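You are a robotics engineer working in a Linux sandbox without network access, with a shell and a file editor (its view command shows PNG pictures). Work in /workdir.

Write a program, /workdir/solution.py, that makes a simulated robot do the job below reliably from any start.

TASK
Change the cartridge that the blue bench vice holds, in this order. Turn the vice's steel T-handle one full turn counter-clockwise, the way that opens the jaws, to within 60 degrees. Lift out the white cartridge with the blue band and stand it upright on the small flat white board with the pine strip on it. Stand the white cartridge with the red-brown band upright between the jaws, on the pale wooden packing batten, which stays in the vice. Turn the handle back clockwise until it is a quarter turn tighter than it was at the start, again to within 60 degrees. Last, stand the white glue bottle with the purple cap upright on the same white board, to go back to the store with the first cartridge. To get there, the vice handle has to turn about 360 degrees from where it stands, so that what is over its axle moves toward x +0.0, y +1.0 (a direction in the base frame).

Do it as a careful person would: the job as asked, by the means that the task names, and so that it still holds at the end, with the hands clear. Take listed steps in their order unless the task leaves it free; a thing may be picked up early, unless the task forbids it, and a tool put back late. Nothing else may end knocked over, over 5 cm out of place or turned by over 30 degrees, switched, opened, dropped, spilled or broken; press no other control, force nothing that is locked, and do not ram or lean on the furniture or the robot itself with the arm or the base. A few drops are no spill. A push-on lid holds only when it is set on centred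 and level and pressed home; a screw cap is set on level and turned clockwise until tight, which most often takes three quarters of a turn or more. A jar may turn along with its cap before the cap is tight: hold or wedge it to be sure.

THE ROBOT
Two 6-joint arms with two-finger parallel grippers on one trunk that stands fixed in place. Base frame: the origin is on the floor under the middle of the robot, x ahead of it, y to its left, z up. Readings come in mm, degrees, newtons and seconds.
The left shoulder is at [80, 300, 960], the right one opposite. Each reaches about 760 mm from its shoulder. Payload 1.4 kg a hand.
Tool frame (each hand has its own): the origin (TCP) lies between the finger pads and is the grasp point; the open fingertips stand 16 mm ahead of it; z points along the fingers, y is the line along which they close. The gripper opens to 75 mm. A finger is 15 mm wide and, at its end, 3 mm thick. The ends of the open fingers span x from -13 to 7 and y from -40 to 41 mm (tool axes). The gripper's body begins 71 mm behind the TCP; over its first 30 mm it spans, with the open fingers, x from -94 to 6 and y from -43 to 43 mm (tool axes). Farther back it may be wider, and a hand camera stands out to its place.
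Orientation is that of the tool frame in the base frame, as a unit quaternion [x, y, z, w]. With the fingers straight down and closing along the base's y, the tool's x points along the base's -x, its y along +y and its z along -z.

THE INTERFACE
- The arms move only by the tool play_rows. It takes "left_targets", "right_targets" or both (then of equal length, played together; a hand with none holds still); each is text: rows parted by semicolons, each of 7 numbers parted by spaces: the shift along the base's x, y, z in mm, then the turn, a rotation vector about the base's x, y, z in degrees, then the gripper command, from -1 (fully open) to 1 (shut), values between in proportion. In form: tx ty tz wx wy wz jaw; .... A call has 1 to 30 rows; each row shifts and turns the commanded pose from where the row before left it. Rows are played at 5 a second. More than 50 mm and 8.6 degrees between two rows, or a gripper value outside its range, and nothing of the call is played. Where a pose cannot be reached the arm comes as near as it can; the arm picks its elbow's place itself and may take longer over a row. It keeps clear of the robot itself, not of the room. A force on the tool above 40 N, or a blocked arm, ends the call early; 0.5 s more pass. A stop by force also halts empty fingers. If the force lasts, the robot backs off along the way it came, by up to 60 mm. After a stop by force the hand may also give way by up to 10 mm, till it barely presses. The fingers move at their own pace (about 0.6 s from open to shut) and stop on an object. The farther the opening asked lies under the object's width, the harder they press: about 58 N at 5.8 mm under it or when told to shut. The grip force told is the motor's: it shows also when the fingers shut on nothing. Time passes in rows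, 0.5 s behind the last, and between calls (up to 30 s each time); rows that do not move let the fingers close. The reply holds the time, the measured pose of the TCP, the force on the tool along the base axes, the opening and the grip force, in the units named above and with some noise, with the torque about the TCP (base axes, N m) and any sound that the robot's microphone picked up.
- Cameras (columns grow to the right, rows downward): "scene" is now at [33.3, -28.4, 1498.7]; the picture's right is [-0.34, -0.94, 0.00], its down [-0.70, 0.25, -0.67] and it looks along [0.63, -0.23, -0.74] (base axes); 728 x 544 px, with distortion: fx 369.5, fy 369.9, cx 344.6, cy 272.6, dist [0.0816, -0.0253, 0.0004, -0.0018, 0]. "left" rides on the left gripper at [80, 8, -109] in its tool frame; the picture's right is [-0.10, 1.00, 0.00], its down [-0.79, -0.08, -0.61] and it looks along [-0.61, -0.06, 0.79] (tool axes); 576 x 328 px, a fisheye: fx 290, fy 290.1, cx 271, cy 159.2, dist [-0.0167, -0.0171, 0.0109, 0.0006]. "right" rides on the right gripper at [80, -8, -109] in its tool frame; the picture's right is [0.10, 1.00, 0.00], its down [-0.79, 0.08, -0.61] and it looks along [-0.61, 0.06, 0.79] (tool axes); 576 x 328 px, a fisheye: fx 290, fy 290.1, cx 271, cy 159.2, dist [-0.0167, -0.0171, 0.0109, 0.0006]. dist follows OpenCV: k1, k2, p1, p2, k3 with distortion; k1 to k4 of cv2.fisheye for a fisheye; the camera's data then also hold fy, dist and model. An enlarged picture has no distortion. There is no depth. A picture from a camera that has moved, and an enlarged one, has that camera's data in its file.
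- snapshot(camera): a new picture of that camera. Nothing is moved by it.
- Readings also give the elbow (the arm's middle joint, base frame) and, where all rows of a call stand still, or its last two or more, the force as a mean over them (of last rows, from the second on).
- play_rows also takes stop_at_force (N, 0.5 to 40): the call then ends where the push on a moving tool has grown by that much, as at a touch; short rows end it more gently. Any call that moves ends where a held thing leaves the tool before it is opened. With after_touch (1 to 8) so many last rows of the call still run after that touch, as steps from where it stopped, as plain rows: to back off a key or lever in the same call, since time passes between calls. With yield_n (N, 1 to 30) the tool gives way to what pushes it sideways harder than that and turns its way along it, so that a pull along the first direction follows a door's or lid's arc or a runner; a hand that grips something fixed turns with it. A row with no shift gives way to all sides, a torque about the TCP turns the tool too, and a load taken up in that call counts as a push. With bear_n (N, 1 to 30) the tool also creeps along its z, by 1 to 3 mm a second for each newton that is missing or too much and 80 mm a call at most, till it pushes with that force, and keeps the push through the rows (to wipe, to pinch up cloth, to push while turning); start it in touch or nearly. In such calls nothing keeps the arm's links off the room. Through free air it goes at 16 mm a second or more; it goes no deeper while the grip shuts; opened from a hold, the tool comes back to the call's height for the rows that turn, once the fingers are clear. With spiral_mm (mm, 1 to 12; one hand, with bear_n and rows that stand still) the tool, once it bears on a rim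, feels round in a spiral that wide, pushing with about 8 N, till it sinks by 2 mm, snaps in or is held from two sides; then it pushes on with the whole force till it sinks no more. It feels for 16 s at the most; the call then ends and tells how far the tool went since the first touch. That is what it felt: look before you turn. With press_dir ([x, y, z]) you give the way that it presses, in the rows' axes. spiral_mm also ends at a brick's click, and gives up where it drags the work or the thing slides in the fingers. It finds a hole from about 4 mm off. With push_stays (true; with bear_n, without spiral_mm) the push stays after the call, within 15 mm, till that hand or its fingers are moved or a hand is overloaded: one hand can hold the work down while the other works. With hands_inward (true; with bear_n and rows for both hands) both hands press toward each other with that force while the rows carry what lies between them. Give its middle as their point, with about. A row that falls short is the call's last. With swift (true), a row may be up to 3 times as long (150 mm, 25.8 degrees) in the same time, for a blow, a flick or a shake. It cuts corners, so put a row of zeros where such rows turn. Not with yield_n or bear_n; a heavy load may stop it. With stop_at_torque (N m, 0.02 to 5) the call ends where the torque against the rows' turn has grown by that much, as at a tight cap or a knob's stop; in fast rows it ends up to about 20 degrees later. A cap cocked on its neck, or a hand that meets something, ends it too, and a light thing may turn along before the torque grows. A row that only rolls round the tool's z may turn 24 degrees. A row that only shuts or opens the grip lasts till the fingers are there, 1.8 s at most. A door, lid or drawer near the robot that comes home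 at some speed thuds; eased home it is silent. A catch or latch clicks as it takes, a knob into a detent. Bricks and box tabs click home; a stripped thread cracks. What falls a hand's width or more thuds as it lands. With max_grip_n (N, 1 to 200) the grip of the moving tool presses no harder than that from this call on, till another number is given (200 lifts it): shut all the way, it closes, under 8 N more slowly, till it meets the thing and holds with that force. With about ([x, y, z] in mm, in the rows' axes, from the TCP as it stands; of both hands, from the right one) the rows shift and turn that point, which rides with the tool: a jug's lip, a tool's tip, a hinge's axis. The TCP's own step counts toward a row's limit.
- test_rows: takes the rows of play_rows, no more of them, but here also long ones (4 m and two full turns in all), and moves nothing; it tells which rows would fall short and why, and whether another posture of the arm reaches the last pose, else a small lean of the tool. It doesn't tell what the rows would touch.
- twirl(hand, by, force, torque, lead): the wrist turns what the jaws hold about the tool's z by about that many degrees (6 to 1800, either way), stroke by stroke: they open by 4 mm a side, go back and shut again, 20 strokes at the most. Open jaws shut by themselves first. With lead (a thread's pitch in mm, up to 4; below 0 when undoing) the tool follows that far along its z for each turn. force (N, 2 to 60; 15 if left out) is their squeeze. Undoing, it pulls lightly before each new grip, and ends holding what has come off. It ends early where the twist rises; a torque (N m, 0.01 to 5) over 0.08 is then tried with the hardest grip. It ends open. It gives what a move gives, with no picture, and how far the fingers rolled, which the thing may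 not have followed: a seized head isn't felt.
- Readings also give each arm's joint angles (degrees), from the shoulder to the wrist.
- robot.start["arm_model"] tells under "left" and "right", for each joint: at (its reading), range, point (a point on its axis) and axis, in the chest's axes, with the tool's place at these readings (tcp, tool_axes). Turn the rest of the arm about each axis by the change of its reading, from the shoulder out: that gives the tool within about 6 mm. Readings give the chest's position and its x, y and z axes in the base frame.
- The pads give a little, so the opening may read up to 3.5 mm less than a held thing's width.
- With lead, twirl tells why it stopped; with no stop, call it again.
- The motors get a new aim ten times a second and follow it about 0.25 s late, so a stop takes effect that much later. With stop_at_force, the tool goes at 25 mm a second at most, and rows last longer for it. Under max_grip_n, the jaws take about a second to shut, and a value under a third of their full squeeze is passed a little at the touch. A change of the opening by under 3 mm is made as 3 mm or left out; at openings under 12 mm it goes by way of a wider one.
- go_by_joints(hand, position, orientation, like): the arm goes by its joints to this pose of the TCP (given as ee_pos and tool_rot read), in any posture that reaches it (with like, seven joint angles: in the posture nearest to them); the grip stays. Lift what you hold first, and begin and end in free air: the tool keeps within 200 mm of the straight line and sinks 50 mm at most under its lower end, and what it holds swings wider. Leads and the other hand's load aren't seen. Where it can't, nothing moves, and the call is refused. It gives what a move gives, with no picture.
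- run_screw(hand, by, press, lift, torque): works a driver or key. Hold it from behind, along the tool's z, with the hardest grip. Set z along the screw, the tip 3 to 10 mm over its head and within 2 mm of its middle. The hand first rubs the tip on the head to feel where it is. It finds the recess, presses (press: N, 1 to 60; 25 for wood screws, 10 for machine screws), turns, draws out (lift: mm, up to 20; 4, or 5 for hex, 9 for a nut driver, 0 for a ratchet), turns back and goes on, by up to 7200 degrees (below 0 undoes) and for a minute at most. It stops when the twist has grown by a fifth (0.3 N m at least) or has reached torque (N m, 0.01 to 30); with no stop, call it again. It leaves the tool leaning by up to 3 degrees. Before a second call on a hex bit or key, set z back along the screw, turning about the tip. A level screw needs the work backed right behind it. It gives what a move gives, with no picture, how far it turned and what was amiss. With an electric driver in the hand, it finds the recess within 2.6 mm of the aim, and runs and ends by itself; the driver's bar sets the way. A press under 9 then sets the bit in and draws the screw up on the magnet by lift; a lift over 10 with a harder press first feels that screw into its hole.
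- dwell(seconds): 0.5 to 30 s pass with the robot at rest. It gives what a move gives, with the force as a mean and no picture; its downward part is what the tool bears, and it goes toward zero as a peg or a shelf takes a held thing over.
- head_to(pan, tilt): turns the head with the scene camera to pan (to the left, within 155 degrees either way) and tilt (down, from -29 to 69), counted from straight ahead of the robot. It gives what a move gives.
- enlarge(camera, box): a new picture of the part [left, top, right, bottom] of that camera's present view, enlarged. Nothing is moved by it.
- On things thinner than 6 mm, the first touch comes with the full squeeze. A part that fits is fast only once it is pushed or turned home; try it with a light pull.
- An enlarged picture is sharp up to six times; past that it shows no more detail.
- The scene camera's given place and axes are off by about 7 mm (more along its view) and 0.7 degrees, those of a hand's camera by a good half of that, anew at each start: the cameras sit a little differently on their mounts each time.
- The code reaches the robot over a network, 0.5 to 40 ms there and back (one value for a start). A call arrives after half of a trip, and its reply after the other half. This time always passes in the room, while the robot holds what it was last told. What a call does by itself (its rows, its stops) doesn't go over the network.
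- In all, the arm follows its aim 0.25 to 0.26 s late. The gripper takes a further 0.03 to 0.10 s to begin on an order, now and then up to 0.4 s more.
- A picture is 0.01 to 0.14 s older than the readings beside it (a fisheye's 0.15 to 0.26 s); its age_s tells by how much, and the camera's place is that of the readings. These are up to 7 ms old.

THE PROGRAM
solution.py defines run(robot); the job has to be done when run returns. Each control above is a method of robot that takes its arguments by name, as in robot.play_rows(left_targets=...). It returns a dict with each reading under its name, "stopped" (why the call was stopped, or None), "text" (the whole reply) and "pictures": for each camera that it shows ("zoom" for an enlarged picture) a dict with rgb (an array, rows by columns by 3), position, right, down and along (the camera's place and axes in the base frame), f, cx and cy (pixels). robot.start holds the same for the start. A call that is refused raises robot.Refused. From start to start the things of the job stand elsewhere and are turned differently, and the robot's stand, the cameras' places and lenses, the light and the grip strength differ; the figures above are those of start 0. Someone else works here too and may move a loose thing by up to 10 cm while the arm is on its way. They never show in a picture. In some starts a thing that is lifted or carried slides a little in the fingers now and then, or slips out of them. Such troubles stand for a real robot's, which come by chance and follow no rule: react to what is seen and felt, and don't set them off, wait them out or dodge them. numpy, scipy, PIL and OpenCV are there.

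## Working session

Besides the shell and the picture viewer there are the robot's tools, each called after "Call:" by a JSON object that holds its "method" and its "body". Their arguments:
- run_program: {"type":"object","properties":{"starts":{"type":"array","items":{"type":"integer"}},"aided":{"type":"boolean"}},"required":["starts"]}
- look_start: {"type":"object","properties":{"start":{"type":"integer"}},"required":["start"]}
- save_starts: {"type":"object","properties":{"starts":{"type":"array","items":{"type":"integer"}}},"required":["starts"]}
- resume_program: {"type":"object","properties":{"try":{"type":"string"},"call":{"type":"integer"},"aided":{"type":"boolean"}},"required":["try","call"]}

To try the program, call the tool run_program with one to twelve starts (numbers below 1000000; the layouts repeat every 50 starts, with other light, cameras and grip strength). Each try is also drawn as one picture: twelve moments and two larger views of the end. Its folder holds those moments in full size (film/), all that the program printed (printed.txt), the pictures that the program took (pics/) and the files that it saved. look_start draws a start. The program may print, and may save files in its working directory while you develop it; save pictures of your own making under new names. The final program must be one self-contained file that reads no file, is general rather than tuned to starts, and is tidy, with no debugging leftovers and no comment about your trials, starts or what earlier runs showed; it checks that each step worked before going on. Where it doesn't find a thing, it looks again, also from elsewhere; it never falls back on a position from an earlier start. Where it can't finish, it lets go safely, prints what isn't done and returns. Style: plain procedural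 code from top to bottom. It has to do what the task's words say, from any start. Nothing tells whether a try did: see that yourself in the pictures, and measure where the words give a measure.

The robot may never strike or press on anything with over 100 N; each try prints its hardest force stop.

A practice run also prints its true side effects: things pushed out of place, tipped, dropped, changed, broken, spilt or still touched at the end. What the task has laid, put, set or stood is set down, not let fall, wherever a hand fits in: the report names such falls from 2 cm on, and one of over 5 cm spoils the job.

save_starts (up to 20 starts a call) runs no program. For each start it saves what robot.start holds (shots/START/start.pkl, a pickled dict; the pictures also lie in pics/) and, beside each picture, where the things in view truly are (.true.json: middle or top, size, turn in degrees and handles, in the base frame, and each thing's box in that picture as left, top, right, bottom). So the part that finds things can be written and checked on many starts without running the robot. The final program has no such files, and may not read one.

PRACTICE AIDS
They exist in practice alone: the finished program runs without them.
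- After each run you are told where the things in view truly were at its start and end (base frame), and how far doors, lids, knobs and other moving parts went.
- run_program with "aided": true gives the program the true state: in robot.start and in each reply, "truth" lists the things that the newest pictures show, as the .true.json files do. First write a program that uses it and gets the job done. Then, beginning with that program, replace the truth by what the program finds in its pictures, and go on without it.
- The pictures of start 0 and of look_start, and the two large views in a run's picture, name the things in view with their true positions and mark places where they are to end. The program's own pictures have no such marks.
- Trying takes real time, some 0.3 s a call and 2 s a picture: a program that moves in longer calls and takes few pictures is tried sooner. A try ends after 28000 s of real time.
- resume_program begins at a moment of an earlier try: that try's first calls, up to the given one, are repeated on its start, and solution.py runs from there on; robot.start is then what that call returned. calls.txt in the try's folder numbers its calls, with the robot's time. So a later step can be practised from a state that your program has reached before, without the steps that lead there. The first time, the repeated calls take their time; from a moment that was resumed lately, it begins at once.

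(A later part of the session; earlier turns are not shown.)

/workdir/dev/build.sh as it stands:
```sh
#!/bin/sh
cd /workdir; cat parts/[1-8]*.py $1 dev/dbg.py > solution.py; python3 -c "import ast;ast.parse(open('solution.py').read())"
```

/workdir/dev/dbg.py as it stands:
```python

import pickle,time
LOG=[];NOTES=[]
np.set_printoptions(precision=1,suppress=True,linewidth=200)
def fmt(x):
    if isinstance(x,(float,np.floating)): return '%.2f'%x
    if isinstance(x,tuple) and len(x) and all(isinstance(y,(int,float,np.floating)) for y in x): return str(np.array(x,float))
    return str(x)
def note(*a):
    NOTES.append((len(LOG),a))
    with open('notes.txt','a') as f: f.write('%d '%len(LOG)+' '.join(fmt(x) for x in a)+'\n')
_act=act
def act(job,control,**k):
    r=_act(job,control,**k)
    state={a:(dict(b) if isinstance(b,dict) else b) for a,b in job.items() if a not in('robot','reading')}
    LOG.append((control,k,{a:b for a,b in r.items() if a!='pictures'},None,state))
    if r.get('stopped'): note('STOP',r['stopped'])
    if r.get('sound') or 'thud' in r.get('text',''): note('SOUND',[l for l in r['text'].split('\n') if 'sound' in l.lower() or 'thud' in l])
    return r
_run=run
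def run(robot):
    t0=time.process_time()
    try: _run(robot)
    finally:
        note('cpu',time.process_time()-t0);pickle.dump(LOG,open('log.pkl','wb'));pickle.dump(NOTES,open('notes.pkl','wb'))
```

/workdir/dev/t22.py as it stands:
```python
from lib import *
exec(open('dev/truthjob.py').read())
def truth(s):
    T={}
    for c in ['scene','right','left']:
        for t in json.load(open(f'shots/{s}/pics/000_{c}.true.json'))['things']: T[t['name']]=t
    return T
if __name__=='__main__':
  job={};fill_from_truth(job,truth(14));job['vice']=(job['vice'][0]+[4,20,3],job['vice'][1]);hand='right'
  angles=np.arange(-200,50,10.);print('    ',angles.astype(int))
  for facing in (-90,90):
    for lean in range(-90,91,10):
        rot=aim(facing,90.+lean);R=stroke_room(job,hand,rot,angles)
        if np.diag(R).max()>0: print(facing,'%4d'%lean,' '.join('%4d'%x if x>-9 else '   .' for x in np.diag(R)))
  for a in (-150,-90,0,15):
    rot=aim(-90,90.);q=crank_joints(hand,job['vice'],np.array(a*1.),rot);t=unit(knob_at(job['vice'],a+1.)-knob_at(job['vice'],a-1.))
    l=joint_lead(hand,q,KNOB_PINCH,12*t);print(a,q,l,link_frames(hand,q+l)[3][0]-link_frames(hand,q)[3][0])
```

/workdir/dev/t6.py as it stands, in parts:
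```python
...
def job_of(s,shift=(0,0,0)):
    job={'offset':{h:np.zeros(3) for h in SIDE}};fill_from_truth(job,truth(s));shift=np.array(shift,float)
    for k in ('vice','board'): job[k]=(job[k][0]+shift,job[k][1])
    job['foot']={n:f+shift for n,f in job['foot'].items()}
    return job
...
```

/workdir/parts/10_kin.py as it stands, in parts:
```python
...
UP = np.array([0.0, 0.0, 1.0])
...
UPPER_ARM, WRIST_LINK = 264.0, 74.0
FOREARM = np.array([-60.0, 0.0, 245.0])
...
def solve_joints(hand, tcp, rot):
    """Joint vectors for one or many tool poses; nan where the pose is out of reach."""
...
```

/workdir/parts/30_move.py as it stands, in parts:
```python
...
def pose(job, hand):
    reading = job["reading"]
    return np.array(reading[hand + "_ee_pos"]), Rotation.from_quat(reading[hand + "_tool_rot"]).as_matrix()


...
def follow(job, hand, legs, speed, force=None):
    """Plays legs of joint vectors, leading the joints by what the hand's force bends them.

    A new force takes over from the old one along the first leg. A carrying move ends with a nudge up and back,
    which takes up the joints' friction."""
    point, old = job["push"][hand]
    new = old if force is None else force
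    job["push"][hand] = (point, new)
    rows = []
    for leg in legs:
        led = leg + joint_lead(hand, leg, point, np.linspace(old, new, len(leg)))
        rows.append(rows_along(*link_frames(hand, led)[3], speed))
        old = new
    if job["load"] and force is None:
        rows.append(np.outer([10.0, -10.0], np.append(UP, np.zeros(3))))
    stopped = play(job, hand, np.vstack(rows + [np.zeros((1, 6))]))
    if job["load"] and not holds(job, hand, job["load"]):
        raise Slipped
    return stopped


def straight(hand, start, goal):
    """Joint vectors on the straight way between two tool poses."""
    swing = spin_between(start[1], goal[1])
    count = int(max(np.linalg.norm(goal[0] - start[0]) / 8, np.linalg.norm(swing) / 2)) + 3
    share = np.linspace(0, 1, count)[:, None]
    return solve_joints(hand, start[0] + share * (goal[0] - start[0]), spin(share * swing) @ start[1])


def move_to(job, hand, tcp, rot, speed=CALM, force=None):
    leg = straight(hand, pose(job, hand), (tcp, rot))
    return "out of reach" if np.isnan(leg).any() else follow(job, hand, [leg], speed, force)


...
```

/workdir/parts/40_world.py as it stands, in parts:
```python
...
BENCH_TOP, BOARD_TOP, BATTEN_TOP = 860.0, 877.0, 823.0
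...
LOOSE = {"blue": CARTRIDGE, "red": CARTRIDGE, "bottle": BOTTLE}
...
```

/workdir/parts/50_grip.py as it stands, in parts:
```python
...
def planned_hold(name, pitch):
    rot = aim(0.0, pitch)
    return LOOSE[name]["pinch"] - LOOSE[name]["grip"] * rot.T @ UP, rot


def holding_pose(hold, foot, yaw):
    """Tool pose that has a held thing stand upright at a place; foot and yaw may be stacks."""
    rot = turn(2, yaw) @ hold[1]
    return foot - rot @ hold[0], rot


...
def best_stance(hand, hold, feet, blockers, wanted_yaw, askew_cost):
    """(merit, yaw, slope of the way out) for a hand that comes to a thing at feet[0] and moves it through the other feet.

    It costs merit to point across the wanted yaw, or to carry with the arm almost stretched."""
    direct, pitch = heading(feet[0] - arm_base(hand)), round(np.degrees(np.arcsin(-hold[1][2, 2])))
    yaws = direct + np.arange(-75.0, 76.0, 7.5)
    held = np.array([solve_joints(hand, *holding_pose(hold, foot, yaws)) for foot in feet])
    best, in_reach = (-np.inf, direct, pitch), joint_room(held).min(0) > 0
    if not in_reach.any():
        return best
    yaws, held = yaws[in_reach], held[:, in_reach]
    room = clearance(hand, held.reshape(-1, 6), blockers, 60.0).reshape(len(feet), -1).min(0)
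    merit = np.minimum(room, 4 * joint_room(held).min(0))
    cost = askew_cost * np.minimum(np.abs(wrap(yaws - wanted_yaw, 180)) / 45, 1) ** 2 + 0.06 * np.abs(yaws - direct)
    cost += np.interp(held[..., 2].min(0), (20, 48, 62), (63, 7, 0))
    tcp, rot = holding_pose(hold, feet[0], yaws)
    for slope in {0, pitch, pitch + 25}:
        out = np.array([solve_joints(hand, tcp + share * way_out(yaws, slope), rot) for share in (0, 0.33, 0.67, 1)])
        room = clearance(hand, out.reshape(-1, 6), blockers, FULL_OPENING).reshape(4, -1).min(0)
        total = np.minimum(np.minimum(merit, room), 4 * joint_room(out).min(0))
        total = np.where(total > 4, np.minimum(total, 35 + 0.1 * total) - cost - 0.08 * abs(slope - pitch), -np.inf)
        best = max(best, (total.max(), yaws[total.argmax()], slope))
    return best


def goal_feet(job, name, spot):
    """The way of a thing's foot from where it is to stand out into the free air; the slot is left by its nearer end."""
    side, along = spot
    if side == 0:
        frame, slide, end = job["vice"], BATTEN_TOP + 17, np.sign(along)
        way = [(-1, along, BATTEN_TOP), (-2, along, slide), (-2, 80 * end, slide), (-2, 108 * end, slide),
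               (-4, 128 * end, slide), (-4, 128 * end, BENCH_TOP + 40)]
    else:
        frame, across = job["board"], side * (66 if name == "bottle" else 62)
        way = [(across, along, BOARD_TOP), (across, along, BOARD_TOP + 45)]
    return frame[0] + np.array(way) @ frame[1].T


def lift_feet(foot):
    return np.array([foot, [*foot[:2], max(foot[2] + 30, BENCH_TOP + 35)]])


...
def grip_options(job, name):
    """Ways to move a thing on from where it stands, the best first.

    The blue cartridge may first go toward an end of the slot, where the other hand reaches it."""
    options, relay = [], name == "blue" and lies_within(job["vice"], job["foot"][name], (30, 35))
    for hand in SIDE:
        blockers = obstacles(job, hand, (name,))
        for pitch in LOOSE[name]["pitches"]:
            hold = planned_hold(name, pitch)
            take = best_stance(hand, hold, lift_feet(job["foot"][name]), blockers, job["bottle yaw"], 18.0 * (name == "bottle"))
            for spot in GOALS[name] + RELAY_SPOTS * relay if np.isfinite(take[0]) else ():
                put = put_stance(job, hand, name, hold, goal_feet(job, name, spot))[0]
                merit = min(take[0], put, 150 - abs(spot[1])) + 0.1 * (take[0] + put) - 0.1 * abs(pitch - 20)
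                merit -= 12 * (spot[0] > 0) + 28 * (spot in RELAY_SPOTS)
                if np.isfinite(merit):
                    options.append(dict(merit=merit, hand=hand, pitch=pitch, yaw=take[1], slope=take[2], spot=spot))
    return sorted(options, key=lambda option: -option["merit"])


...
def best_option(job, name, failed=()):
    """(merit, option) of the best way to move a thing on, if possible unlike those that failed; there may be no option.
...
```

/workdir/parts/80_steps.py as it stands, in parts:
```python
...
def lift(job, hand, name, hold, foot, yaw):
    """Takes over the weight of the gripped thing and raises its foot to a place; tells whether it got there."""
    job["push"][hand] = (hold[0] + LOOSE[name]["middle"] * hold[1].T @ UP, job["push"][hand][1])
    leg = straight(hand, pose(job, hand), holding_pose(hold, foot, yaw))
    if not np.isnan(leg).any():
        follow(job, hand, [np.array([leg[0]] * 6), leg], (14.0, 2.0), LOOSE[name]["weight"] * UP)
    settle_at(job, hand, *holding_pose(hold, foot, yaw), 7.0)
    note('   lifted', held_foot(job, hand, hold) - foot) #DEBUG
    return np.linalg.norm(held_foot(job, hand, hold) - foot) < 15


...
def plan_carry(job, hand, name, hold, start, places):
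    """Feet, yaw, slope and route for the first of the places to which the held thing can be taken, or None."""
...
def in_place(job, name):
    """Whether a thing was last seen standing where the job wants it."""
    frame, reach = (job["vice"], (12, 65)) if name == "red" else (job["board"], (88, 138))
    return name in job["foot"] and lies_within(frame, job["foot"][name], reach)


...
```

```bash
cd /workdir; cat > dev/t7.py <<'EOF'
from t6 import *
def reserve(q):
    b=np.radians(q[...,2]-13.76);f=np.linalg.norm(FOREARM)
    return UPPER_ARM+f-np.sqrt(UPPER_ARM**2+f*f+2*UPPER_ARM*f*np.cos(b))
for s in eval(sys.argv[1]):
    job=job_of(s);out=''
    for name in ('blue','blue','red','bottle'):
        if in_place(job,name): continue
        o=best_option(job,name)[1];h=o['hand'];feet=goal_feet(job,name,o['spot']);hold=planned_hold(name,o['pitch'])
        pl=plan_carry(job,h,name,hold,np.r_[lift_feet(job['foot'][name])[-1],o['yaw']],[feet])
        a=reserve(np.array([solve_joints(h,*holding_pose(hold,f,o['yaw'])) for f in lift_feet(job['foot'][name])]))
        b=reserve(np.array([solve_joints(h,*holding_pose(hold,f,pl[1])) for f in feet]))
        out+=f" | {name} {o['merit']:3.0f} {h[0]} p{o['pitch']:2.0f} {o['spot']} take {a[0]:3.0f},{a[1]:3.0f} put {b[0]:3.0f},{b.min():3.0f}"
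        job['foot'][name]=feet[0]
    print(s,out,flush=True)
EOF
(python3 dev/t7.py "range(15)" > /tmp/a.txt & python3 dev/t7.py "range(15,30)" > /tmp/b.txt; wait); cat /tmp/a.txt /tmp/b.txt
```

```text
0  | blue  51 r p24 (-1, -55) take 249,200 put 115, 89 | red  25 r p32 (0, 12) take  56, 38 put 217,175 | bottle  41 r p34 (-1, 105) take  60, 46 put 127,106
1  | blue  51 r p24 (-1, -55) take 284,229 put 153,125 | red  45 r p24 (0, 12) take  80, 62 put 283,233 | bottle  39 r p34 (-1, 105) take 138,122 put 175,152
2  | blue  22 r p16 (0, 62) take  77, 50 put  95, 86 | blue  46 l p 8 (-1, 0) take  58, 36 put  69, 51 | red  47 r p 8 (0, 12) take  54, 42 put  95, 91 | bottle  37 l p34 (-1, 105) take  97, 81 put 115, 95
3  | blue  47 l p 8 (-1, 0) take  67, 45 put  74, 56 | red  46 l p 8 (0, 12) take 327,299 put  60, 56 | bottle  44 l p34 (-1, 105) take 187,170 put 119, 99
4  | blue  44 l p 8 (-1, 0) take 114, 89 put  72, 53 | red  48 r p16 (0, 12) take  60, 46 put 111,102 | bottle  40 l p34 (-1, 105) take 127,111 put 154,132
5  | blue  53 r p24 (-1, 0) take 249,200 put 117, 91 | red  51 r p24 (0, 12) take  94, 77 put 248,207 | bottle  36 r p34 (-1, 105) take  56, 44 put  74, 54
6  | blue  49 r p16 (-1, -55) take 243,201 put  68, 48 | red  48 l p16 (0, 12) take 156,138 put  54, 49 | bottle  36 l p34 (-1, 105) take  64, 50 put  51, 34
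7  | blue  53 r p32 (-1, 0) take 247,193 put 150,118 | red  48 r p24 (0, 12) take 238,212 put 277,246 | bottle  39 r p34 (-1, 105) take  87, 72 put 129,105
8  | blue  52 r p24 (-1, 0) take 269,216 put 175,145 | red  37 r p16 (0, 12) take  67, 50 put 295,267 | bottle  26 r p34 (-1, 120) take 172,156 put 114, 91
9  | blue  50 r p24 (-1, -55) take 262,210 put 152,124 | red  29 r p40 (0, 12) take  62, 41 put 191,173 | bottle  42 r p28 (-1, 105) take 156,140 put 199,177
10  | blue  50 r p24 (-1, -55) take 227,181 put 112, 86 | red  48 r p24 (0, 12) take 144,124 put 232,203 | bottle  41 r p34 (-1, 105) take  63, 50 put 131,110
11  | blue  49 l p16 (-1, 0) take  94, 66 put  69, 48 | red  46 l p16 (0, 12) take 295,266 put  80, 75 | bottle  45 l p28 (-1, 105) take 270,251 put 162,142
12  | blue  51 r p24 (-1, -55) take 232,185 put 110, 84 | red  50 r p24 (0, 12) take 142,122 put 230,208 | bottle  41 r p34 (-1, 105) take  71, 58 put 132,112
13  | blue  43 l p 8 (-1, 0) take  54, 33 put  71, 53 | red  46 l p 8 (0, 12) take 288,265 put  47, 43 | bottle  43 l p34 (-1, 105) take 157,141 put 101, 81
14  | blue  50 r p24 (-1, -55) take 299,241 put 176,146 | red  30 r p40 (0, 12) take  87, 65 put 221,197 | bottle  42 r p28 (-1, 105) take 207,190 put 248,222
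15  | blue  22 r p16 (0, 62) take  77, 50 put  95, 86 | blue  43 l p 0 (-1, 25) take  71, 54 put  50, 36 | red  45 r p 8 (0, 12) take  48, 36 put  95, 91 | bottle  35 l p34 (-1, 120) take  94, 80 put  75, 57
16  | blue  43 l p 8 (-1, 0) take  54, 33 put  94, 76 | red  45 l p 8 (0, 12) take 287,263 put  47, 43 | bottle  34 l p34 (-1, 120) take 115,100 put 136,115
17  | blue  51 r p24 (-1, 0) take 210,166 put  55, 32 | red  49 l p16 (0, 12) take 150,133 put  54, 49 | bottle  25 l p28 (-1, 120) take  42, 32 put  37, 23
18  | blue  53 r p24 (-1, 0) take 249,200 put 117, 91 | red  52 r p24 (0, 12) take 108, 90 put 248,207 | bottle  12 r p28 (-1, 120) take  42, 31 put 136,117
19  | blue  35 l p 0 (-1, 0) take  66, 49 put  45, 31 | red  44 l p 8 (0, 12) take 278,256 put  45, 42 | bottle  42 l p34 (-1, 105) take 157,141 put  69, 51
20  | blue  52 r p40 (-1, 0) take 235,178 put 124, 93 | red  51 r p24 (0, -12) take 174,153 put 288,175 | bottle  25 r p34 (-1, 120) take 126,112 put 118, 95
21  | blue  22 r p16 (0, 62) take  77, 50 put  95, 86 | blue  38 l p 0 (-1, 25) take  71, 54 put  43, 29 | red  41 r p 0 (0, 12) take  44, 35 put 102,100 | bottle  35 l p34 (-1, 120) take  98, 83 put  74, 56
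22  | blue  50 r p24 (-1, -55) take 299,241 put 174,144 | red  46 r p24 (0, -12) take 172,149 put 288,175 | bottle  36 r p28 (-1, 105) take 193,175 put 248,222
23  | blue  22 r p16 (0, 62) take  77, 50 put  95, 86 | blue  42 l p 0 (-1, 25) take  71, 54 put  50, 36 | red  27 r p 8 (0, 12) take  58, 46 put  95, 91 | bottle  37 l p22 (-1, 120) take 223,208 put 114, 98
24  | blue  50 r p24 (-1, -55) take 299,241 put 180,150 | red  32 r p24 (0, 12) take 101, 81 put 298,251 | bottle  42 r p28 (-1, 105) take 258,239 put 247,221
25  | blue  36 l p 0 (-1, -55) take  79, 62 put  53, 39 | red  47 r p 8 (0, 12) take  62, 50 put 114,111 | bottle  43 l p34 (-1, 55) take 178,161 put  98, 79
26  | blue  51 r p24 (-1, -55) take 233,187 put 106, 81 | red  18 r p24 (0, 12) take  70, 52 put 232,203 | bottle  41 r p34 (-1, 105) take  63, 49 put 134,113
27  | blue  49 r p16 (-1, -55) take 243,201 put  66, 45 | red  47 l p16 (0, 12) take 152,135 put  54, 49 | bottle  38 l p34 (-1, 105) take  59, 47 put  52, 35
28  | blue  50 r p24 (-1, -55) take 262,210 put 153,125 | red  24 r p 8 (0, 12) take  81, 67 put 324,295 | bottle  41 r p34 (-1, 105) take 142,127 put 175,152
29  | blue  49 r p16 (-1, -105) take 299,248 put 167,141 | red  51 r p24 (0, 12) take 112, 93 put 267,230 | bottle  33 r p34 (-1, 105) take 134,118 put 214,188
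```

```bash
cd /workdir; python3 - <<'EOF'
import re
def sub(f,a,b):
    s=open(f).read();assert s.count(a)==1,(f,a,s.count(a));open(f,'w').write(s.replace(a,b))
sub('parts/30_move.py','''    which takes up the joints' friction."""
    point, old''','''    which takes up the joints' friction. Tells why the move was stopped, or None."""
    if np.isnan(np.vstack(legs)).any():
        return "out of reach"
    point, old''')
sub('parts/30_move.py','''    leg = straight(hand, pose(job, hand), (tcp, rot))
    return "out of reach" if np.isnan(leg).any() else follow(job, hand, [leg], speed, force)''','''    return follow(job, hand, [straight(hand, pose(job, hand), (tcp, rot))], speed, force)''')
sub('parts/70_handle.py','''return "out of reach" if np.isnan(leg).any() else follow(''','''return follow(''')
sub('parts/80_steps.py','''    if not np.isnan(leg).any():
        follow(job, hand, [np.array([leg[0]] * 6), leg], (14.0, 2.0), LOOSE[name]["weight"] * UP)''','''    follow(job, hand, [np.array([leg[0]] * 6), leg], (14.0, 2.0), LOOSE[name]["weight"] * UP)''')
sub('parts/50_grip.py','''(across, along, BOARD_TOP + 45)]''','''(across - 14 * (side < 0), along, BOARD_TOP + 45)]''')
sub('parts/50_grip.py','''    """The way of a thing's foot from where it is to stand out into the free air; the slot is left by its nearer end."""''','''    """The way of a thing's foot from where it is to stand out into the free air.

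    The slot is left by its nearer end, the board on a slant toward the robot, which spares the arm some reach."""''')
EOF
(python3 dev/t7.py "range(15)" > /tmp/a.txt & python3 dev/t7.py "range(15,30)" > /tmp/b.txt; wait); cat /tmp/a.txt /tmp/b.txt; sh dev/build.sh; cat dev/sum.sh
```

```text
0  | blue  51 r p24 (-1, -55) take 249,200 put 115,100 | red  25 r p32 (0, 12) take  56, 38 put 217,175 | bottle  41 r p34 (-1, 105) take  60, 46 put 127,118
1  | blue  51 r p24 (-1, -55) take 284,229 put 153,135 | red  45 r p24 (0, 12) take  80, 62 put 283,233 | bottle  39 r p34 (-1, 105) take 138,122 put 175,163
2  | blue  22 r p16 (0, 62) take  77, 50 put  95, 86 | blue  46 l p 0 (-1, -55) take  71, 54 put  54, 45 | red  47 r p 8 (0, 12) take  54, 42 put  95, 91 | bottle  37 l p34 (-1, 55) take  97, 81 put  84, 72
3  | blue  47 l p 8 (-1, 0) take  67, 45 put  74, 60 | red  46 l p 8 (0, 12) take 327,299 put  60, 56 | bottle  44 l p34 (-1, 105) take 187,170 put 119,107
4  | blue  45 l p 8 (-1, -55) take 114, 89 put  57, 44 | red  48 r p16 (0, 12) take  60, 46 put 111,102 | bottle  40 l p34 (-1, 55) take 127,111 put 118,105
5  | blue  53 r p24 (-1, 0) take 249,200 put 117,102 | red  51 r p24 (0, 12) take  94, 77 put 248,207 | bottle  36 r p34 (-1, 105) take  56, 44 put  74, 65
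6  | blue  49 r p16 (-1, -55) take 243,201 put  68, 59 | red  48 l p16 (0, 12) take 156,138 put  54, 49 | bottle  37 l p34 (-1, 105) take  64, 50 put  51, 45
7  | blue  53 r p32 (-1, 0) take 247,193 put 150,127 | red  48 r p24 (0, 12) take 238,212 put 277,246 | bottle  39 r p34 (-1, 105) take  87, 72 put 129,117
8  | blue  52 r p24 (-1, 0) take 269,216 put 175,154 | red  37 r p16 (0, 12) take  67, 50 put 295,267 | bottle  26 r p34 (-1, 120) take 172,156 put 114,102
9  | blue  50 r p24 (-1, -55) take 262,210 put 152,134 | red  29 r p40 (0, 12) take  62, 41 put 191,173 | bottle  42 r p28 (-1, 105) take 156,140 put 199,188
10  | blue  50 r p24 (-1, -55) take 227,181 put 112, 97 | red  48 r p24 (0, 12) take 144,124 put 232,203 | bottle  41 r p34 (-1, 105) take  63, 50 put 131,122
11  | blue  50 l p16 (-1, 0) take  94, 66 put  61, 44 | red  46 l p16 (0, 12) take 295,266 put  80, 75 | bottle  45 l p28 (-1, 105) take 270,251 put 162,149
12  | blue  51 r p24 (-1, -55) take 232,185 put 110, 95 | red  50 r p24 (0, 12) take 142,122 put 230,208 | bottle  41 r p34 (-1, 105) take  71, 58 put 132,124
13  | blue  43 l p 8 (-1, 0) take  54, 33 put  71, 58 | red  46 l p 8 (0, 12) take 288,265 put  47, 43 | bottle  43 l p34 (-1, 105) take 157,141 put 101, 90
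14  | blue  50 r p24 (-1, -55) take 299,241 put 176,155 | red  30 r p40 (0, 12) take  87, 65 put 221,197 | bottle  42 r p28 (-1, 105) take 207,190 put 248,233
15  | blue  41 r p 0 (-1, 25) take  96, 78 put  25, 24 | red  45 r p 8 (0, 12) take  48, 36 put  95, 91 | bottle  35 l p34 (-1, 120) take  94, 80 put  75, 62
16  | blue  43 l p 8 (-1, 0) take  54, 33 put  94, 82 | red  45 l p 8 (0, 12) take 287,263 put  47, 43 | bottle  34 l p34 (-1, 120) take 115,100 put 136,124
17  | blue  51 r p24 (-1, 0) take 210,166 put  55, 44 | red  49 l p16 (0, 12) take 150,133 put  54, 49 | bottle  25 l p28 (-1, 120) take  42, 32 put  37, 34
18  | blue  53 r p24 (-1, 0) take 249,200 put 117,102 | red  52 r p24 (0, 12) take 108, 90 put 248,207 | bottle  12 r p28 (-1, 120) take  42, 31 put 136,128
19  | blue  35 l p 0 (-1, 0) take  66, 49 put  45, 36 | red  44 l p 8 (0, 12) take 278,256 put  45, 42 | bottle  42 l p34 (-1, 105) take 157,141 put  69, 58
20  | blue  52 r p40 (-1, 0) take 235,178 put 124,102 | red  51 r p24 (0, -12) take 174,153 put 288,175 | bottle  25 r p34 (-1, 120) take 126,112 put 118,105
21  | blue  22 r p16 (0, 62) take  77, 50 put  95, 86 | blue  40 l p 0 (-1, 25) take  71, 54 put  43, 33 | red  41 r p 0 (0, 12) take  44, 35 put 102,100 | bottle  35 l p34 (-1, 120) take  98, 83 put  74, 63
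22  | blue  50 r p24 (-1, -55) take 299,241 put 174,153 | red  46 r p24 (0, -12) take 172,149 put 288,175 | bottle  36 r p28 (-1, 105) take 193,175 put 248,232
23  | blue  36 r p 0 (-1, 0) take  96, 78 put  21, 20 | red  27 r p 8 (0, 12) take  58, 46 put  95, 91 | bottle  45 l p28 (-1, 105) take 203,187 put  81, 70
24  | blue  50 r p24 (-1, -55) take 299,241 put 180,159 | red  32 r p24 (0, 12) take 101, 81 put 298,251 | bottle  42 r p28 (-1, 105) take 258,239 put 247,232
25  | blue  38 l p16 (-1, 0) take  48, 23 put  45, 32 | red  47 r p 8 (0, 12) take  62, 50 put 114,111 | bottle  43 l p34 (-1, 105) take 178,161 put 136,123
26  | blue  51 r p24 (-1, -55) take 233,187 put 106, 92 | red  18 r p24 (0, 12) take  70, 52 put 232,203 | bottle  41 r p34 (-1, 105) take  63, 49 put 134,125
27  | blue  49 r p16 (-1, -55) take 243,201 put  66, 56 | red  47 l p16 (0, 12) take 152,135 put  54, 49 | bottle  41 l p34 (-1, 105) take  59, 47 put  52, 47
28  | blue  50 r p24 (-1, -55) take 262,210 put 153,135 | red  24 r p 8 (0, 12) take  81, 67 put 324,295 | bottle  41 r p34 (-1, 105) take 142,127 put 175,163
29  | blue  49 r p16 (-1, -105) take 299,248 put 167,150 | red  51 r p24 (0, 12) take 112, 93 put 267,230 | bottle  33 r p34 (-1, 105) take 134,118 put 214,199
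for d in "$@"; do echo "== $d $(cat $d/printed.txt)"; cut -c1-170 $d/notes.txt | grep -E "again|gripped|held|slide|stands off|lifted|SOUND|STOP|False$|^[0-9]+ (blue|red|bottle)" | grep -v "hand .* vice" | sed "s/np.float64//g; s/'//g; s/\(\.[0-9]\)[0-9]\{4,\}/\1/g; s/  */ /g"; done
```

```bash
cd /workdir; sed -i 's/(20, 48, 62), (63, 7, 0))/(20, 48, 55, 62), (80, 32, 6, 0))/; s/28 \* (spot in RELAY_SPOTS)/24 * (spot in RELAY_SPOTS)/' parts/50_grip.py; grep -n "np.interp(held\|RELAY_SPOTS)" parts/50_grip.py
(python3 dev/t7.py "range(15)" > /tmp/a.txt & python3 dev/t7.py "range(15,30)" > /tmp/b.txt; wait); cat /tmp/a.txt /tmp/b.txt; sh dev/build.sh
```

```text
42:    cost += np.interp(held[..., 2].min(0), (20, 48, 55, 62), (80, 32, 6, 0))
96:                merit -= 12 * (spot[0] > 0) + 24 * (spot in RELAY_SPOTS)
0  | blue  51 r p24 (-1, -55) take 249,200 put 115,100 | red  23 r p32 (0, 12) take  56, 38 put 217,175 | bottle  41 r p34 (-1, 105) take  60, 46 put 127,118
1  | blue  51 r p24 (-1, -55) take 284,229 put 153,135 | red  45 r p24 (0, 12) take  80, 62 put 283,233 | bottle  39 r p34 (-1, 105) take 138,122 put 175,163
2  | blue  26 r p16 (0, 62) take  77, 50 put  95, 86 | blue  46 l p 0 (-1, -55) take  71, 54 put  54, 45 | red  47 r p 8 (0, 12) take  54, 42 put  95, 91 | bottle  37 l p34 (-1, 55) take  97, 81 put  84, 72
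3  | blue  47 l p 8 (-1, 0) take  67, 45 put  74, 60 | red  46 l p 8 (0, 12) take 327,299 put  60, 56 | bottle  44 l p34 (-1, 105) take 187,170 put 119,107
4  | blue  44 l p16 (-1, 0) take  94, 66 put  64, 47 | red  48 r p16 (0, 12) take  60, 46 put 111,102 | bottle  40 l p34 (-1, 105) take 127,111 put 154,140
5  | blue  53 r p24 (-1, 0) take 249,200 put 117,102 | red  51 r p24 (0, 12) take  94, 77 put 248,207 | bottle  35 r p34 (-1, 105) take  56, 44 put  74, 65
6  | blue  49 r p16 (-1, -55) take 243,201 put  68, 59 | red  48 l p16 (0, 12) take 156,138 put  54, 49 | bottle  37 l p34 (-1, 105) take  64, 50 put  51, 45
7  | blue  53 r p32 (-1, 0) take 247,193 put 150,127 | red  48 r p24 (0, 12) take 238,212 put 277,246 | bottle  39 r p34 (-1, 105) take  87, 72 put 129,117
8  | blue  52 r p24 (-1, 0) take 269,216 put 175,154 | red  37 r p16 (0, 12) take  67, 50 put 295,267 | bottle  26 r p34 (-1, 120) take 172,156 put 114,102
9  | blue  50 r p24 (-1, -55) take 262,210 put 152,134 | red  28 r p40 (0, 12) take  62, 41 put 191,173 | bottle  42 r p28 (-1, 105) take 156,140 put 199,188
10  | blue  50 r p24 (-1, -55) take 227,181 put 112, 97 | red  48 r p24 (0, 12) take 144,124 put 232,203 | bottle  41 r p34 (-1, 105) take  63, 50 put 131,122
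11  | blue  50 l p16 (-1, 0) take  94, 66 put  61, 44 | red  46 l p16 (0, 12) take 295,266 put  80, 75 | bottle  45 l p28 (-1, 105) take 270,251 put 162,149
12  | blue  51 r p24 (-1, -55) take 232,185 put 110, 95 | red  50 r p24 (0, 12) take 142,122 put 230,208 | bottle  41 r p34 (-1, 105) take  71, 58 put 132,124
13  | blue  40 l p 8 (-1, 0) take  54, 33 put  71, 58 | red  45 l p 8 (0, 12) take 288,265 put  47, 43 | bottle  43 l p34 (-1, 105) take 157,141 put 101, 90
14  | blue  50 r p24 (-1, -55) take 299,241 put 176,155 | red  30 r p40 (0, 12) take  87, 65 put 221,197 | bottle  42 r p28 (-1, 105) take 207,190 put 248,233
15  | blue  26 r p16 (0, 62) take  77, 50 put  95, 86 | blue  44 l p 0 (-1, 25) take  71, 54 put  50, 41 | red  43 r p 8 (0, 12) take  48, 36 put  95, 91 | bottle  35 l p34 (-1, 120) take  94, 80 put  75, 62
16  | blue  40 l p 8 (-1, 0) take  54, 33 put  94, 82 | red  45 l p 8 (0, 12) take 287,263 put  47, 43 | bottle  34 l p34 (-1, 120) take 115,100 put 136,124
17  | blue  51 r p24 (-1, 0) take 210,166 put  55, 44 | red  49 l p16 (0, 12) take 150,133 put  54, 49 | bottle  22 l p28 (-1, 120) take  44, 33 put  37, 34
18  | blue  53 r p24 (-1, 0) take 249,200 put 117,102 | red  52 r p24 (0, 12) take 108, 90 put 248,207 | bottle   7 r p28 (-1, 120) take  43, 33 put 136,128
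19  | blue  35 l p 0 (-1, 0) take  66, 49 put  45, 36 | red  44 l p 8 (0, 12) take 278,256 put  45, 42 | bottle  42 l p34 (-1, 105) take 157,141 put  69, 58
20  | blue  52 r p40 (-1, 0) take 235,178 put 124,102 | red  51 r p24 (0, -12) take 174,153 put 288,175 | bottle  25 r p34 (-1, 120) take 126,112 put 118,105
21  | blue  26 r p16 (0, 62) take  77, 50 put  95, 86 | blue  37 l p 0 (-1, 25) take  71, 54 put  43, 33 | red  41 r p 0 (0, 12) take  44, 35 put 102,100 | bottle  35 l p34 (-1, 120) take  98, 83 put  74, 63
22  | blue  50 r p24 (-1, -55) take 299,241 put 174,153 | red  46 r p24 (0, -12) take 172,149 put 288,175 | bottle  36 r p28 (-1, 105) take 193,175 put 248,232
23  | blue  26 r p16 (0, 62) take  77, 50 put  95, 86 | blue  43 l p 0 (-1, 25) take  71, 54 put  50, 40 | red  27 r p 8 (0, 12) take  58, 46 put  95, 91 | bottle  37 l p22 (-1, 120) take 223,208 put 114,102
24  | blue  50 r p24 (-1, -55) take 299,241 put 180,159 | red  32 r p24 (0, 12) take 101, 81 put 298,251 | bottle  42 r p28 (-1, 105) take 258,239 put 247,232
25  | blue  36 l p 0 (-1, -55) take  79, 62 put  53, 43 | red  47 r p 8 (0, 12) take  62, 50 put 114,111 | bottle  43 l p34 (-1, 55) take 178,161 put  98, 86
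26  | blue  51 r p24 (-1, -55) take 233,187 put 106, 92 | red  18 r p24 (0, 12) take  70, 52 put 232,203 | bottle  41 r p34 (-1, 105) take  63, 49 put 134,125
27  | blue  49 r p16 (-1, -55) take 243,201 put  66, 56 | red  47 l p16 (0, 12) take 152,135 put  54, 49 | bottle  41 l p34 (-1, 105) take  59, 47 put  52, 47
28  | blue  50 r p24 (-1, -55) take 262,210 put 153,135 | red  24 r p 8 (0, 12) take  81, 67 put 324,295 | bottle  41 r p34 (-1, 105) take 142,127 put 175,163
29  | blue  49 r p16 (-1, -105) take 299,248 put 167,150 | red  51 r p24 (0, 12) take 112, 93 put 267,230 | bottle  33 r p34 (-1, 105) take 134,118 put 214,199
```

```bash
cd /workdir; sh dev/build.sh; python3 -c "import ast;ast.parse(open('solution.py').read())"; grep -c "xfake\|FAKE" solution.py; tail -5 solution.py
```

```text
0
def run(robot):
    t0=time.process_time()
    try: _run(robot)
    finally:
        note('cpu',time.process_time()-t0);pickle.dump(LOG,open('log.pkl','wb'));pickle.dump(NOTES,open('notes.pkl','wb'))
```

Call:
{"method": "run_program", "body": {"starts": [67,117,106,118,119,121,102,116]}}

```text
start 67: the program ran to its end; ended at 493 s after 284 calls; force stops 1, the hardest at 40 N; side effects: none; picture: runs/027_start67/film.png
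truly, at the start (base frame, mm): vice handle middle [351.0, -210.0, 777.0], turned to 720.0 degrees (shut 0.0, open 4900.0); silicone cartridge middle [512.0, -190.0, 940.0], turned 0.0 degrees; cleated board middle [720.0, -135.0, 868.0], turned 90.0 degrees; adhesive cartridge middle [603.0, 209.0, 977.0], turned -66.0 degrees; pale batten middle [511.0, -210.0, 808.0], turned 0.0 degrees; glue bottle middle [707.0, 123.0, 947.0], turned -1.0 degrees; vice jaw middle [472.0, -210.0, 813.0], slid to 6.0 (shut -2.0, open 55.0); pine cleat middle [720.0, -135.0, 886.0], turned 90.0 degrees; worktop end piece middle [770.0, -385.0, 914.0], turned 0.0 degrees
truly, at the end (base frame, mm): vice handle middle [352.0, -210.0, 777.0], turned to 803.5 degrees (shut 0.0, open 4900.0); silicone cartridge middle [659.0, -185.0, 994.0], turned -18.0 degrees; cleated board middle [720.0, -135.0, 868.0], turned 90.0 degrees; adhesive cartridge middle [512.0, -200.0, 940.0], turned -120.0 degrees; pale batten middle [512.0, -210.0, 808.0], turned 0.0 degrees; glue bottle middle [655.0, -23.0, 964.0], turned -17.0 degrees
truly, parts that move: vice handle turns from 0 (shut) to 4900 (open) degrees: 720 at the start, 361.1 to 803.5 on the way, 803.5 at the end; vice jaw slides from -2 (shut) to 55 (open) mm: 6 at the start, 2 to 6.9 on the way, 6.9 at the end; back right carcass screw slides from -1 (shut) to 23 (open) mm: 0 at the start, 0 to 0 on the way, 0 at the end; front right carcass screw slides from -1 (shut) to 23 (open) mm: 0 at the start, 0 to 0 on the way, 0 at the end; left cleat screw slides from -1 (shut) to 27 (open) mm: 26 at the start, 26 to 26 on the way, 26 at the end

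start 117: the program ran to its end; ended at 484 s after 284 calls; force stops 0; side effects: none; picture: runs/027_start117/film.png
truly, at the start (base frame, mm): vice handle middle [351.0, -210.0, 777.0], turned to 720.0 degrees (shut 0.0, open 4900.0); silicone cartridge middle [512.0, -190.0, 940.0], turned 0.0 degrees; cleated board middle [720.0, -135.0, 868.0], turned 90.0 degrees; adhesive cartridge middle [603.0, 209.0, 977.0], turned -66.0 degrees; pale batten middle [511.0, -210.0, 808.0], turned 0.0 degrees; glue bottle middle [707.0, 123.0, 947.0], turned -1.0 degrees; vice jaw middle [472.0, -210.0, 813.0], slid to 6.0 (shut -2.0, open 55.0); pine cleat middle [720.0, -135.0, 886.0], turned 90.0 degrees; worktop end piece middle [770.0, -385.0, 914.0], turned 0.0 degrees
truly, at the end (base frame, mm): vice handle middle [352.0, -210.0, 777.0], turned to 805.6 degrees (shut 0.0, open 4900.0); silicone cartridge middle [660.0, -129.0, 994.0], turned 10.0 degrees; cleated board middle [720.0, -135.0, 868.0], turned 90.0 degrees; adhesive cartridge middle [512.0, -203.0, 940.0], turned -90.0 degrees; pale batten middle [512.0, -210.0, 808.0], turned 0.0 degrees; glue bottle middle [656.0, -23.0, 964.0], turned -22.0 degrees
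truly, parts that move: vice handle turns from 0 (shut) to 4900 (open) degrees: 720 at the start, 359.5 to 805.6 on the way, 805.6 at the end; vice jaw slides from -2 (shut) to 55 (open) mm: 6 at the start, 2 to 7 on the way, 7 at the end; left cleat screw slides from -1 (shut) to 27 (open) mm: 26 at the start, 26 to 26 on the way, 26 at the end; back right carcass screw slides from -1 (shut) to 23 (open) mm: 0 at the start, 0 to 0 on the way, 0 at the end; front right carcass screw slides from -1 (shut) to 23 (open) mm: 0 at the start, 0 to 0 on the way, 0 at the end; right cleat screw slides from -1 (shut) to 27 (open) mm: 26 at the start, 26 to 26 on the way, 26 at the end
The blue-band cartridge has slipped out of the fingers.

start 106: the program ran to its end; ended at 464 s after 266 calls; force stops 0; side effects: none; picture: runs/027_start106/film.png
truly, at the start (base frame, mm): vice handle middle [351.0, -210.0, 777.0], turned to 720.0 degrees (shut 0.0, open 4900.0); silicone cartridge middle [512.0, -190.0, 940.0], turned 0.0 degrees; cleated board middle [720.0, -31.0, 868.0], turned 90.0 degrees; adhesive cartridge middle [602.0, 250.0, 977.0], turned 64.0 degrees; pale batten middle [511.0, -210.0, 808.0], turned 0.0 degrees; glue bottle middle [576.0, 125.0, 947.0], turned 85.0 degrees; vice jaw middle [472.0, -210.0, 813.0], slid to 6.0 (shut -2.0, open 55.0); worktop end piece middle [770.0, -281.0, 914.0], turned 0.0 degrees; pine cleat middle [720.0, -31.0, 886.0], turned 90.0 degrees
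truly, at the end (base frame, mm): vice handle middle [352.0, -210.0, 777.0], turned to 808.6 degrees (shut 0.0, open 4900.0); silicone cartridge middle [656.0, -83.0, 994.0], turned -16.0 degrees; cleated board middle [720.0, -31.0, 868.0], turned 90.0 degrees; adhesive cartridge middle [512.0, -199.0, 940.0], turned 30.0 degrees; pale batten middle [512.0, -210.0, 808.0], turned 0.0 degrees; glue bottle middle [635.0, 58.0, 964.0], turned 154.0 degrees
truly, parts that move: vice handle turns from 0 (shut) to 4900 (open) degrees: 720 at the start, 358.8 to 808.6 on the way, 808.6 at the end; vice jaw slides from -2 (shut) to 55 (open) mm: 6 at the start, 2 to 7 on the way, 7 at the end; right cleat screw slides from -1 (shut) to 27 (open) mm: 26 at the start, 26 to 26 on the way, 26 at the end; left cleat screw slides from -1 (shut) to 27 (open) mm: 26 at the start, 26 to 26 on the way, 26 at the end; back right carcass screw slides from -1 (shut) to 23 (open) mm: 0 at the start, 0 to 0 on the way, 0 at the end; front right carcass screw slides from -1 (shut) to 23 (open) mm: 0 at the start, 0 to 0 on the way, 0 at the end

start 118: the program ran to its end; ended at 435 s after 257 calls; force stops 0; side effects: none; picture: runs/027_start118/film.png
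truly, at the start (base frame, mm): vice handle middle [301.0, -460.0, 777.0], turned to 720.0 degrees (shut 0.0, open 4900.0); silicone cartridge middle [462.0, -440.0, 940.0], turned 0.0 degrees; cleated board middle [670.0, -325.0, 868.0], turned 90.0 degrees; adhesive cartridge middle [565.0, -37.0, 977.0], turned -4.0 degrees; pale batten middle [461.0, -460.0, 808.0], turned 0.0 degrees; glue bottle middle [703.0, -107.0, 947.0], turned -133.0 degrees; vice jaw middle [422.0, -460.0, 813.0], slid to 6.0 (shut -2.0, open 55.0); pine cleat middle [670.0, -325.0, 886.0], turned 90.0 degrees; worktop end piece middle [720.0, -575.0, 914.0], turned 0.0 degrees
truly, at the end (base frame, mm): vice handle middle [302.0, -460.0, 777.0], turned to 807.5 degrees (shut 0.0, open 4900.0); silicone cartridge middle [603.0, -322.0, 994.0], turned 18.0 degrees; cleated board middle [670.0, -325.0, 868.0], turned 90.0 degrees; adhesive cartridge middle [462.0, -447.0, 940.0], turned -60.0 degrees; pale batten middle [462.0, -460.0, 808.0], turned 0.0 degrees; glue bottle middle [593.0, -205.0, 964.0], turned -147.0 degrees
truly, parts that move: vice handle turns from 0 (shut) to 4900 (open) degrees: 720 at the start, 354.8 to 807.5 on the way, 807.5 at the end; vice jaw slides from -2 (shut) to 55 (open) mm: 6 at the start, 1.9 to 7 on the way, 7 at the end; left cleat screw slides from -1 (shut) to 27 (open) mm: 26 at the start, 26 to 26 on the way, 26 at the end; back right carcass screw slides from -1 (shut) to 23 (open) mm: 0 at the start, 0 to 0 on the way, 0 at the end; front right carcass screw slides from -1 (shut) to 23 (open) mm: 0 at the start, 0 to 0 on the way, 0 at the end; right cleat screw slides from -1 (shut) to 27 (open) mm: 26 at the start, 26 to 26 on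 the way, 26 at the end

start 119: the program ran to its end; ended at 516 s after 284 calls; force stops 0; side effects: none; picture: runs/027_start119/film.png
truly, at the start (base frame, mm): vice handle middle [574.0, -148.0, 777.0], turned to 720.0 degrees (shut 0.0, open 4900.0); silicone cartridge middle [672.0, -20.0, 940.0], turned 45.0 degrees; cleated board middle [765.0, 129.0, 868.0], turned 135.0 degrees; adhesive cartridge middle [491.0, 334.0, 977.0], turned -126.0 degrees; pale batten middle [687.0, -35.0, 808.0], turned 45.0 degrees; glue bottle middle [533.0, 201.0, 947.0], turned 124.0 degrees; vice jaw middle [659.0, -62.0, 813.0], slid to 6.0 (shut -2.0, open 55.0)
truly, at the end (base frame, mm): vice handle middle [574.0, -147.0, 777.0], turned to 803.4 degrees (shut 0.0, open 4900.0); silicone cartridge middle [718.0, 85.0, 994.0], turned 77.0 degrees; cleated board middle [765.0, 129.0, 868.0], turned 135.0 degrees; adhesive cartridge middle [680.0, -27.0, 940.0], turned -165.0 degrees; pale batten middle [687.0, -34.0, 808.0], turned 45.0 degrees; glue bottle middle [642.0, 152.0, 964.0], turned 147.0 degrees
truly, parts that move: vice handle turns from 0 (shut) to 4900 (open) degrees: 720 at the start, 358 to 803.4 on the way, 803.4 at the end; vice jaw slides from -2 (shut) to 55 (open) mm: 6 at the start, 2 to 6.9 on the way, 6.9 at the end; right cleat screw slides from -1 (shut) to 27 (open) mm: 26 at the start, 26 to 26 on the way, 26 at the end; left cleat screw slides from -1 (shut) to 27 (open) mm: 26 at the start, 26 to 26 on the way, 26 at the end; back right carcass screw slides from -1 (shut) to 23 (open) mm: 0 at the start, 0 to 0 on the way, 0 at the end; front right carcass screw slides from -1 (shut) to 23 (open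) mm: 0 at the start, 0 to 0 on the way, 0 at the end

start 121: the program ran to its end; ended at 639 s after 349 calls; force stops 0; side effects: none; picture: runs/027_start121/film.png
truly, at the start (base frame, mm): vice handle middle [574.0, -218.0, 777.0], turned to 720.0 degrees (shut 0.0, open 4900.0); silicone cartridge middle [672.0, -91.0, 940.0], turned 45.0 degrees; cleated board middle [774.0, 103.0, 868.0], turned 135.0 degrees; adhesive cartridge middle [418.0, 310.0, 977.0], turned 146.0 degrees; pale batten middle [687.0, -105.0, 808.0], turned 45.0 degrees; glue bottle middle [520.0, 171.0, 947.0], turned -99.0 degrees; vice jaw middle [659.0, -133.0, 813.0], slid to 6.0 (shut -2.0, open 55.0); front right carcass screw middle [791.0, 409.0, 1023.0], slid to 0.0 (shut -1.0, open 23.0)
truly, at the end (base frame, mm): vice handle middle [574.0, -218.0, 777.0], turned to 804.4 degrees (shut 0.0, open 4900.0); silicone cartridge middle [722.0, 78.0, 994.0], turned 78.0 degrees; cleated board middle [774.0, 103.0, 868.0], turned 135.0 degrees; adhesive cartridge middle [678.0, -95.0, 940.0], turned 105.0 degrees; pale batten middle [687.0, -105.0, 808.0], turned 45.0 degrees; glue bottle middle [641.0, 151.0, 964.0], turned 179.0 degrees
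truly, parts that move: vice handle turns from 0 (shut) to 4900 (open) degrees: 720 at the start, 360.1 to 804.4 on the way, 804.4 at the end; vice jaw slides from -2 (shut) to 55 (open) mm: 6 at the start, 2 to 6.9 on the way, 6.9 at the end; front right carcass screw slides from -1 (shut) to 23 (open) mm: 0 at the start, 0 to 0 on the way, 0 at the end; right cleat screw slides from -1 (shut) to 27 (open) mm: 26 at the start, 26 to 26 on the way, 26 at the end; left cleat screw slides from -1 (shut) to 27 (open) mm: 26 at the start, 26 to 26 on the way, 26 at the end; back right carcass screw slides from -1 (shut) to 23 (open) mm: 0 at the start, 0 to 0 on the way, 0 at the end

start 102: the program ran to its end; ended at 564 s after 317 calls; force stops 0; side effects: none; picture: runs/027_start102/film.png
truly, at the start (base frame, mm): vice handle middle [574.0, -218.0, 777.0], turned to 720.0 degrees (shut 0.0, open 4900.0); silicone cartridge middle [672.0, -91.0, 940.0], turned 45.0 degrees; cleated board middle [720.0, 157.0, 868.0], turned 135.0 degrees; adhesive cartridge middle [395.0, 293.0, 977.0], turned 66.0 degrees; pale batten middle [687.0, -105.0, 808.0], turned 45.0 degrees; glue bottle middle [539.0, 284.0, 947.0], turned -101.0 degrees; vice jaw middle [659.0, -133.0, 813.0], slid to 6.0 (shut -2.0, open 55.0); pine cleat middle [720.0, 157.0, 886.0], turned 135.0 degrees; front right carcass screw middle [791.0, 409.0, 1023.0], slid to 0.0 (shut -1.0, open 23.0)
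truly, at the end (base frame, mm): vice handle middle [574.0, -218.0, 777.0], turned to 802.8 degrees (shut 0.0, open 4900.0); silicone cartridge middle [675.0, 116.0, 994.0], turned 72.0 degrees; cleated board middle [720.0, 157.0, 868.0], turned 135.0 degrees; adhesive cartridge middle [676.0, -94.0, 940.0], turned 45.0 degrees; pale batten middle [687.0, -105.0, 808.0], turned 45.0 degrees; glue bottle middle [593.0, 191.0, 964.0], turned 162.0 degrees
truly, parts that move: vice handle turns from 0 (shut) to 4900 (open) degrees: 720 at the start, 365.5 to 802.8 on the way, 802.8 at the end; vice jaw slides from -2 (shut) to 55 (open) mm: 6 at the start, 2.1 to 6.9 on the way, 6.9 at the end; front right carcass screw slides from -1 (shut) to 23 (open) mm: 0 at the start, 0 to 0 on the way, 0 at the end; left cleat screw slides from -1 (shut) to 27 (open) mm: 26 at the start, 26 to 26 on the way, 26 at the end; right cleat screw slides from -1 (shut) to 27 (open) mm: 26 at the start, 26 to 26 on the way, 26 at the end; back right carcass screw slides from -1 (shut) to 23 (open) mm: 0 at the start, 0 to 0 on the way, 0 at the end

start 116: the program ran to its end; ended at 530 s after 289 calls; force stops 0; side effects: none; picture: runs/027_start116/film.png
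truly, at the start (base frame, mm): vice handle middle [574.0, -148.0, 777.0], turned to 720.0 degrees (shut 0.0, open 4900.0); silicone cartridge middle [672.0, -20.0, 940.0], turned 45.0 degrees; cleated board middle [718.0, 229.0, 868.0], turned 135.0 degrees; adhesive cartridge middle [478.0, 338.0, 977.0], turned -22.0 degrees; pale batten middle [687.0, -35.0, 808.0], turned 45.0 degrees; glue bottle middle [530.0, 425.0, 947.0], turned 114.0 degrees; vice jaw middle [659.0, -62.0, 813.0], slid to 6.0 (shut -2.0, open 55.0); pine cleat middle [718.0, 229.0, 886.0], turned 135.0 degrees
truly, at the end (base frame, mm): vice handle middle [574.0, -147.0, 777.0], turned to 804.5 degrees (shut 0.0, open 4900.0); silicone cartridge middle [710.0, 146.0, 994.0], turned 67.0 degrees; cleated board middle [718.0, 229.0, 868.0], turned 135.0 degrees; adhesive cartridge middle [682.0, -28.0, 940.0], turned -105.0 degrees; pale batten middle [687.0, -34.0, 808.0], turned 45.0 degrees; glue bottle middle [610.0, 216.0, 964.0], turned -21.0 degrees
truly, parts that move: vice handle turns from 0 (shut) to 4900 (open) degrees: 720 at the start, 358.6 to 804.5 on the way, 804.5 at the end; vice jaw slides from -2 (shut) to 55 (open) mm: 6 at the start, 2 to 6.9 on the way, 6.9 at the end; front right carcass screw slides from -1 (shut) to 23 (open) mm: 0 at the start, 0 to 0 on the way, 0 at the end; back right carcass screw slides from -1 (shut) to 23 (open) mm: 0 at the start, 0 to 0 on the way, 0 at the end; right cleat screw slides from -1 (shut) to 27 (open) mm: 26 at the start, 26 to 26 on the way, 26 at the end; left cleat screw slides from -1 (shut) to 27 (open) mm: 26 at the start, 26 to 26 on the way, 26 at the end
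```

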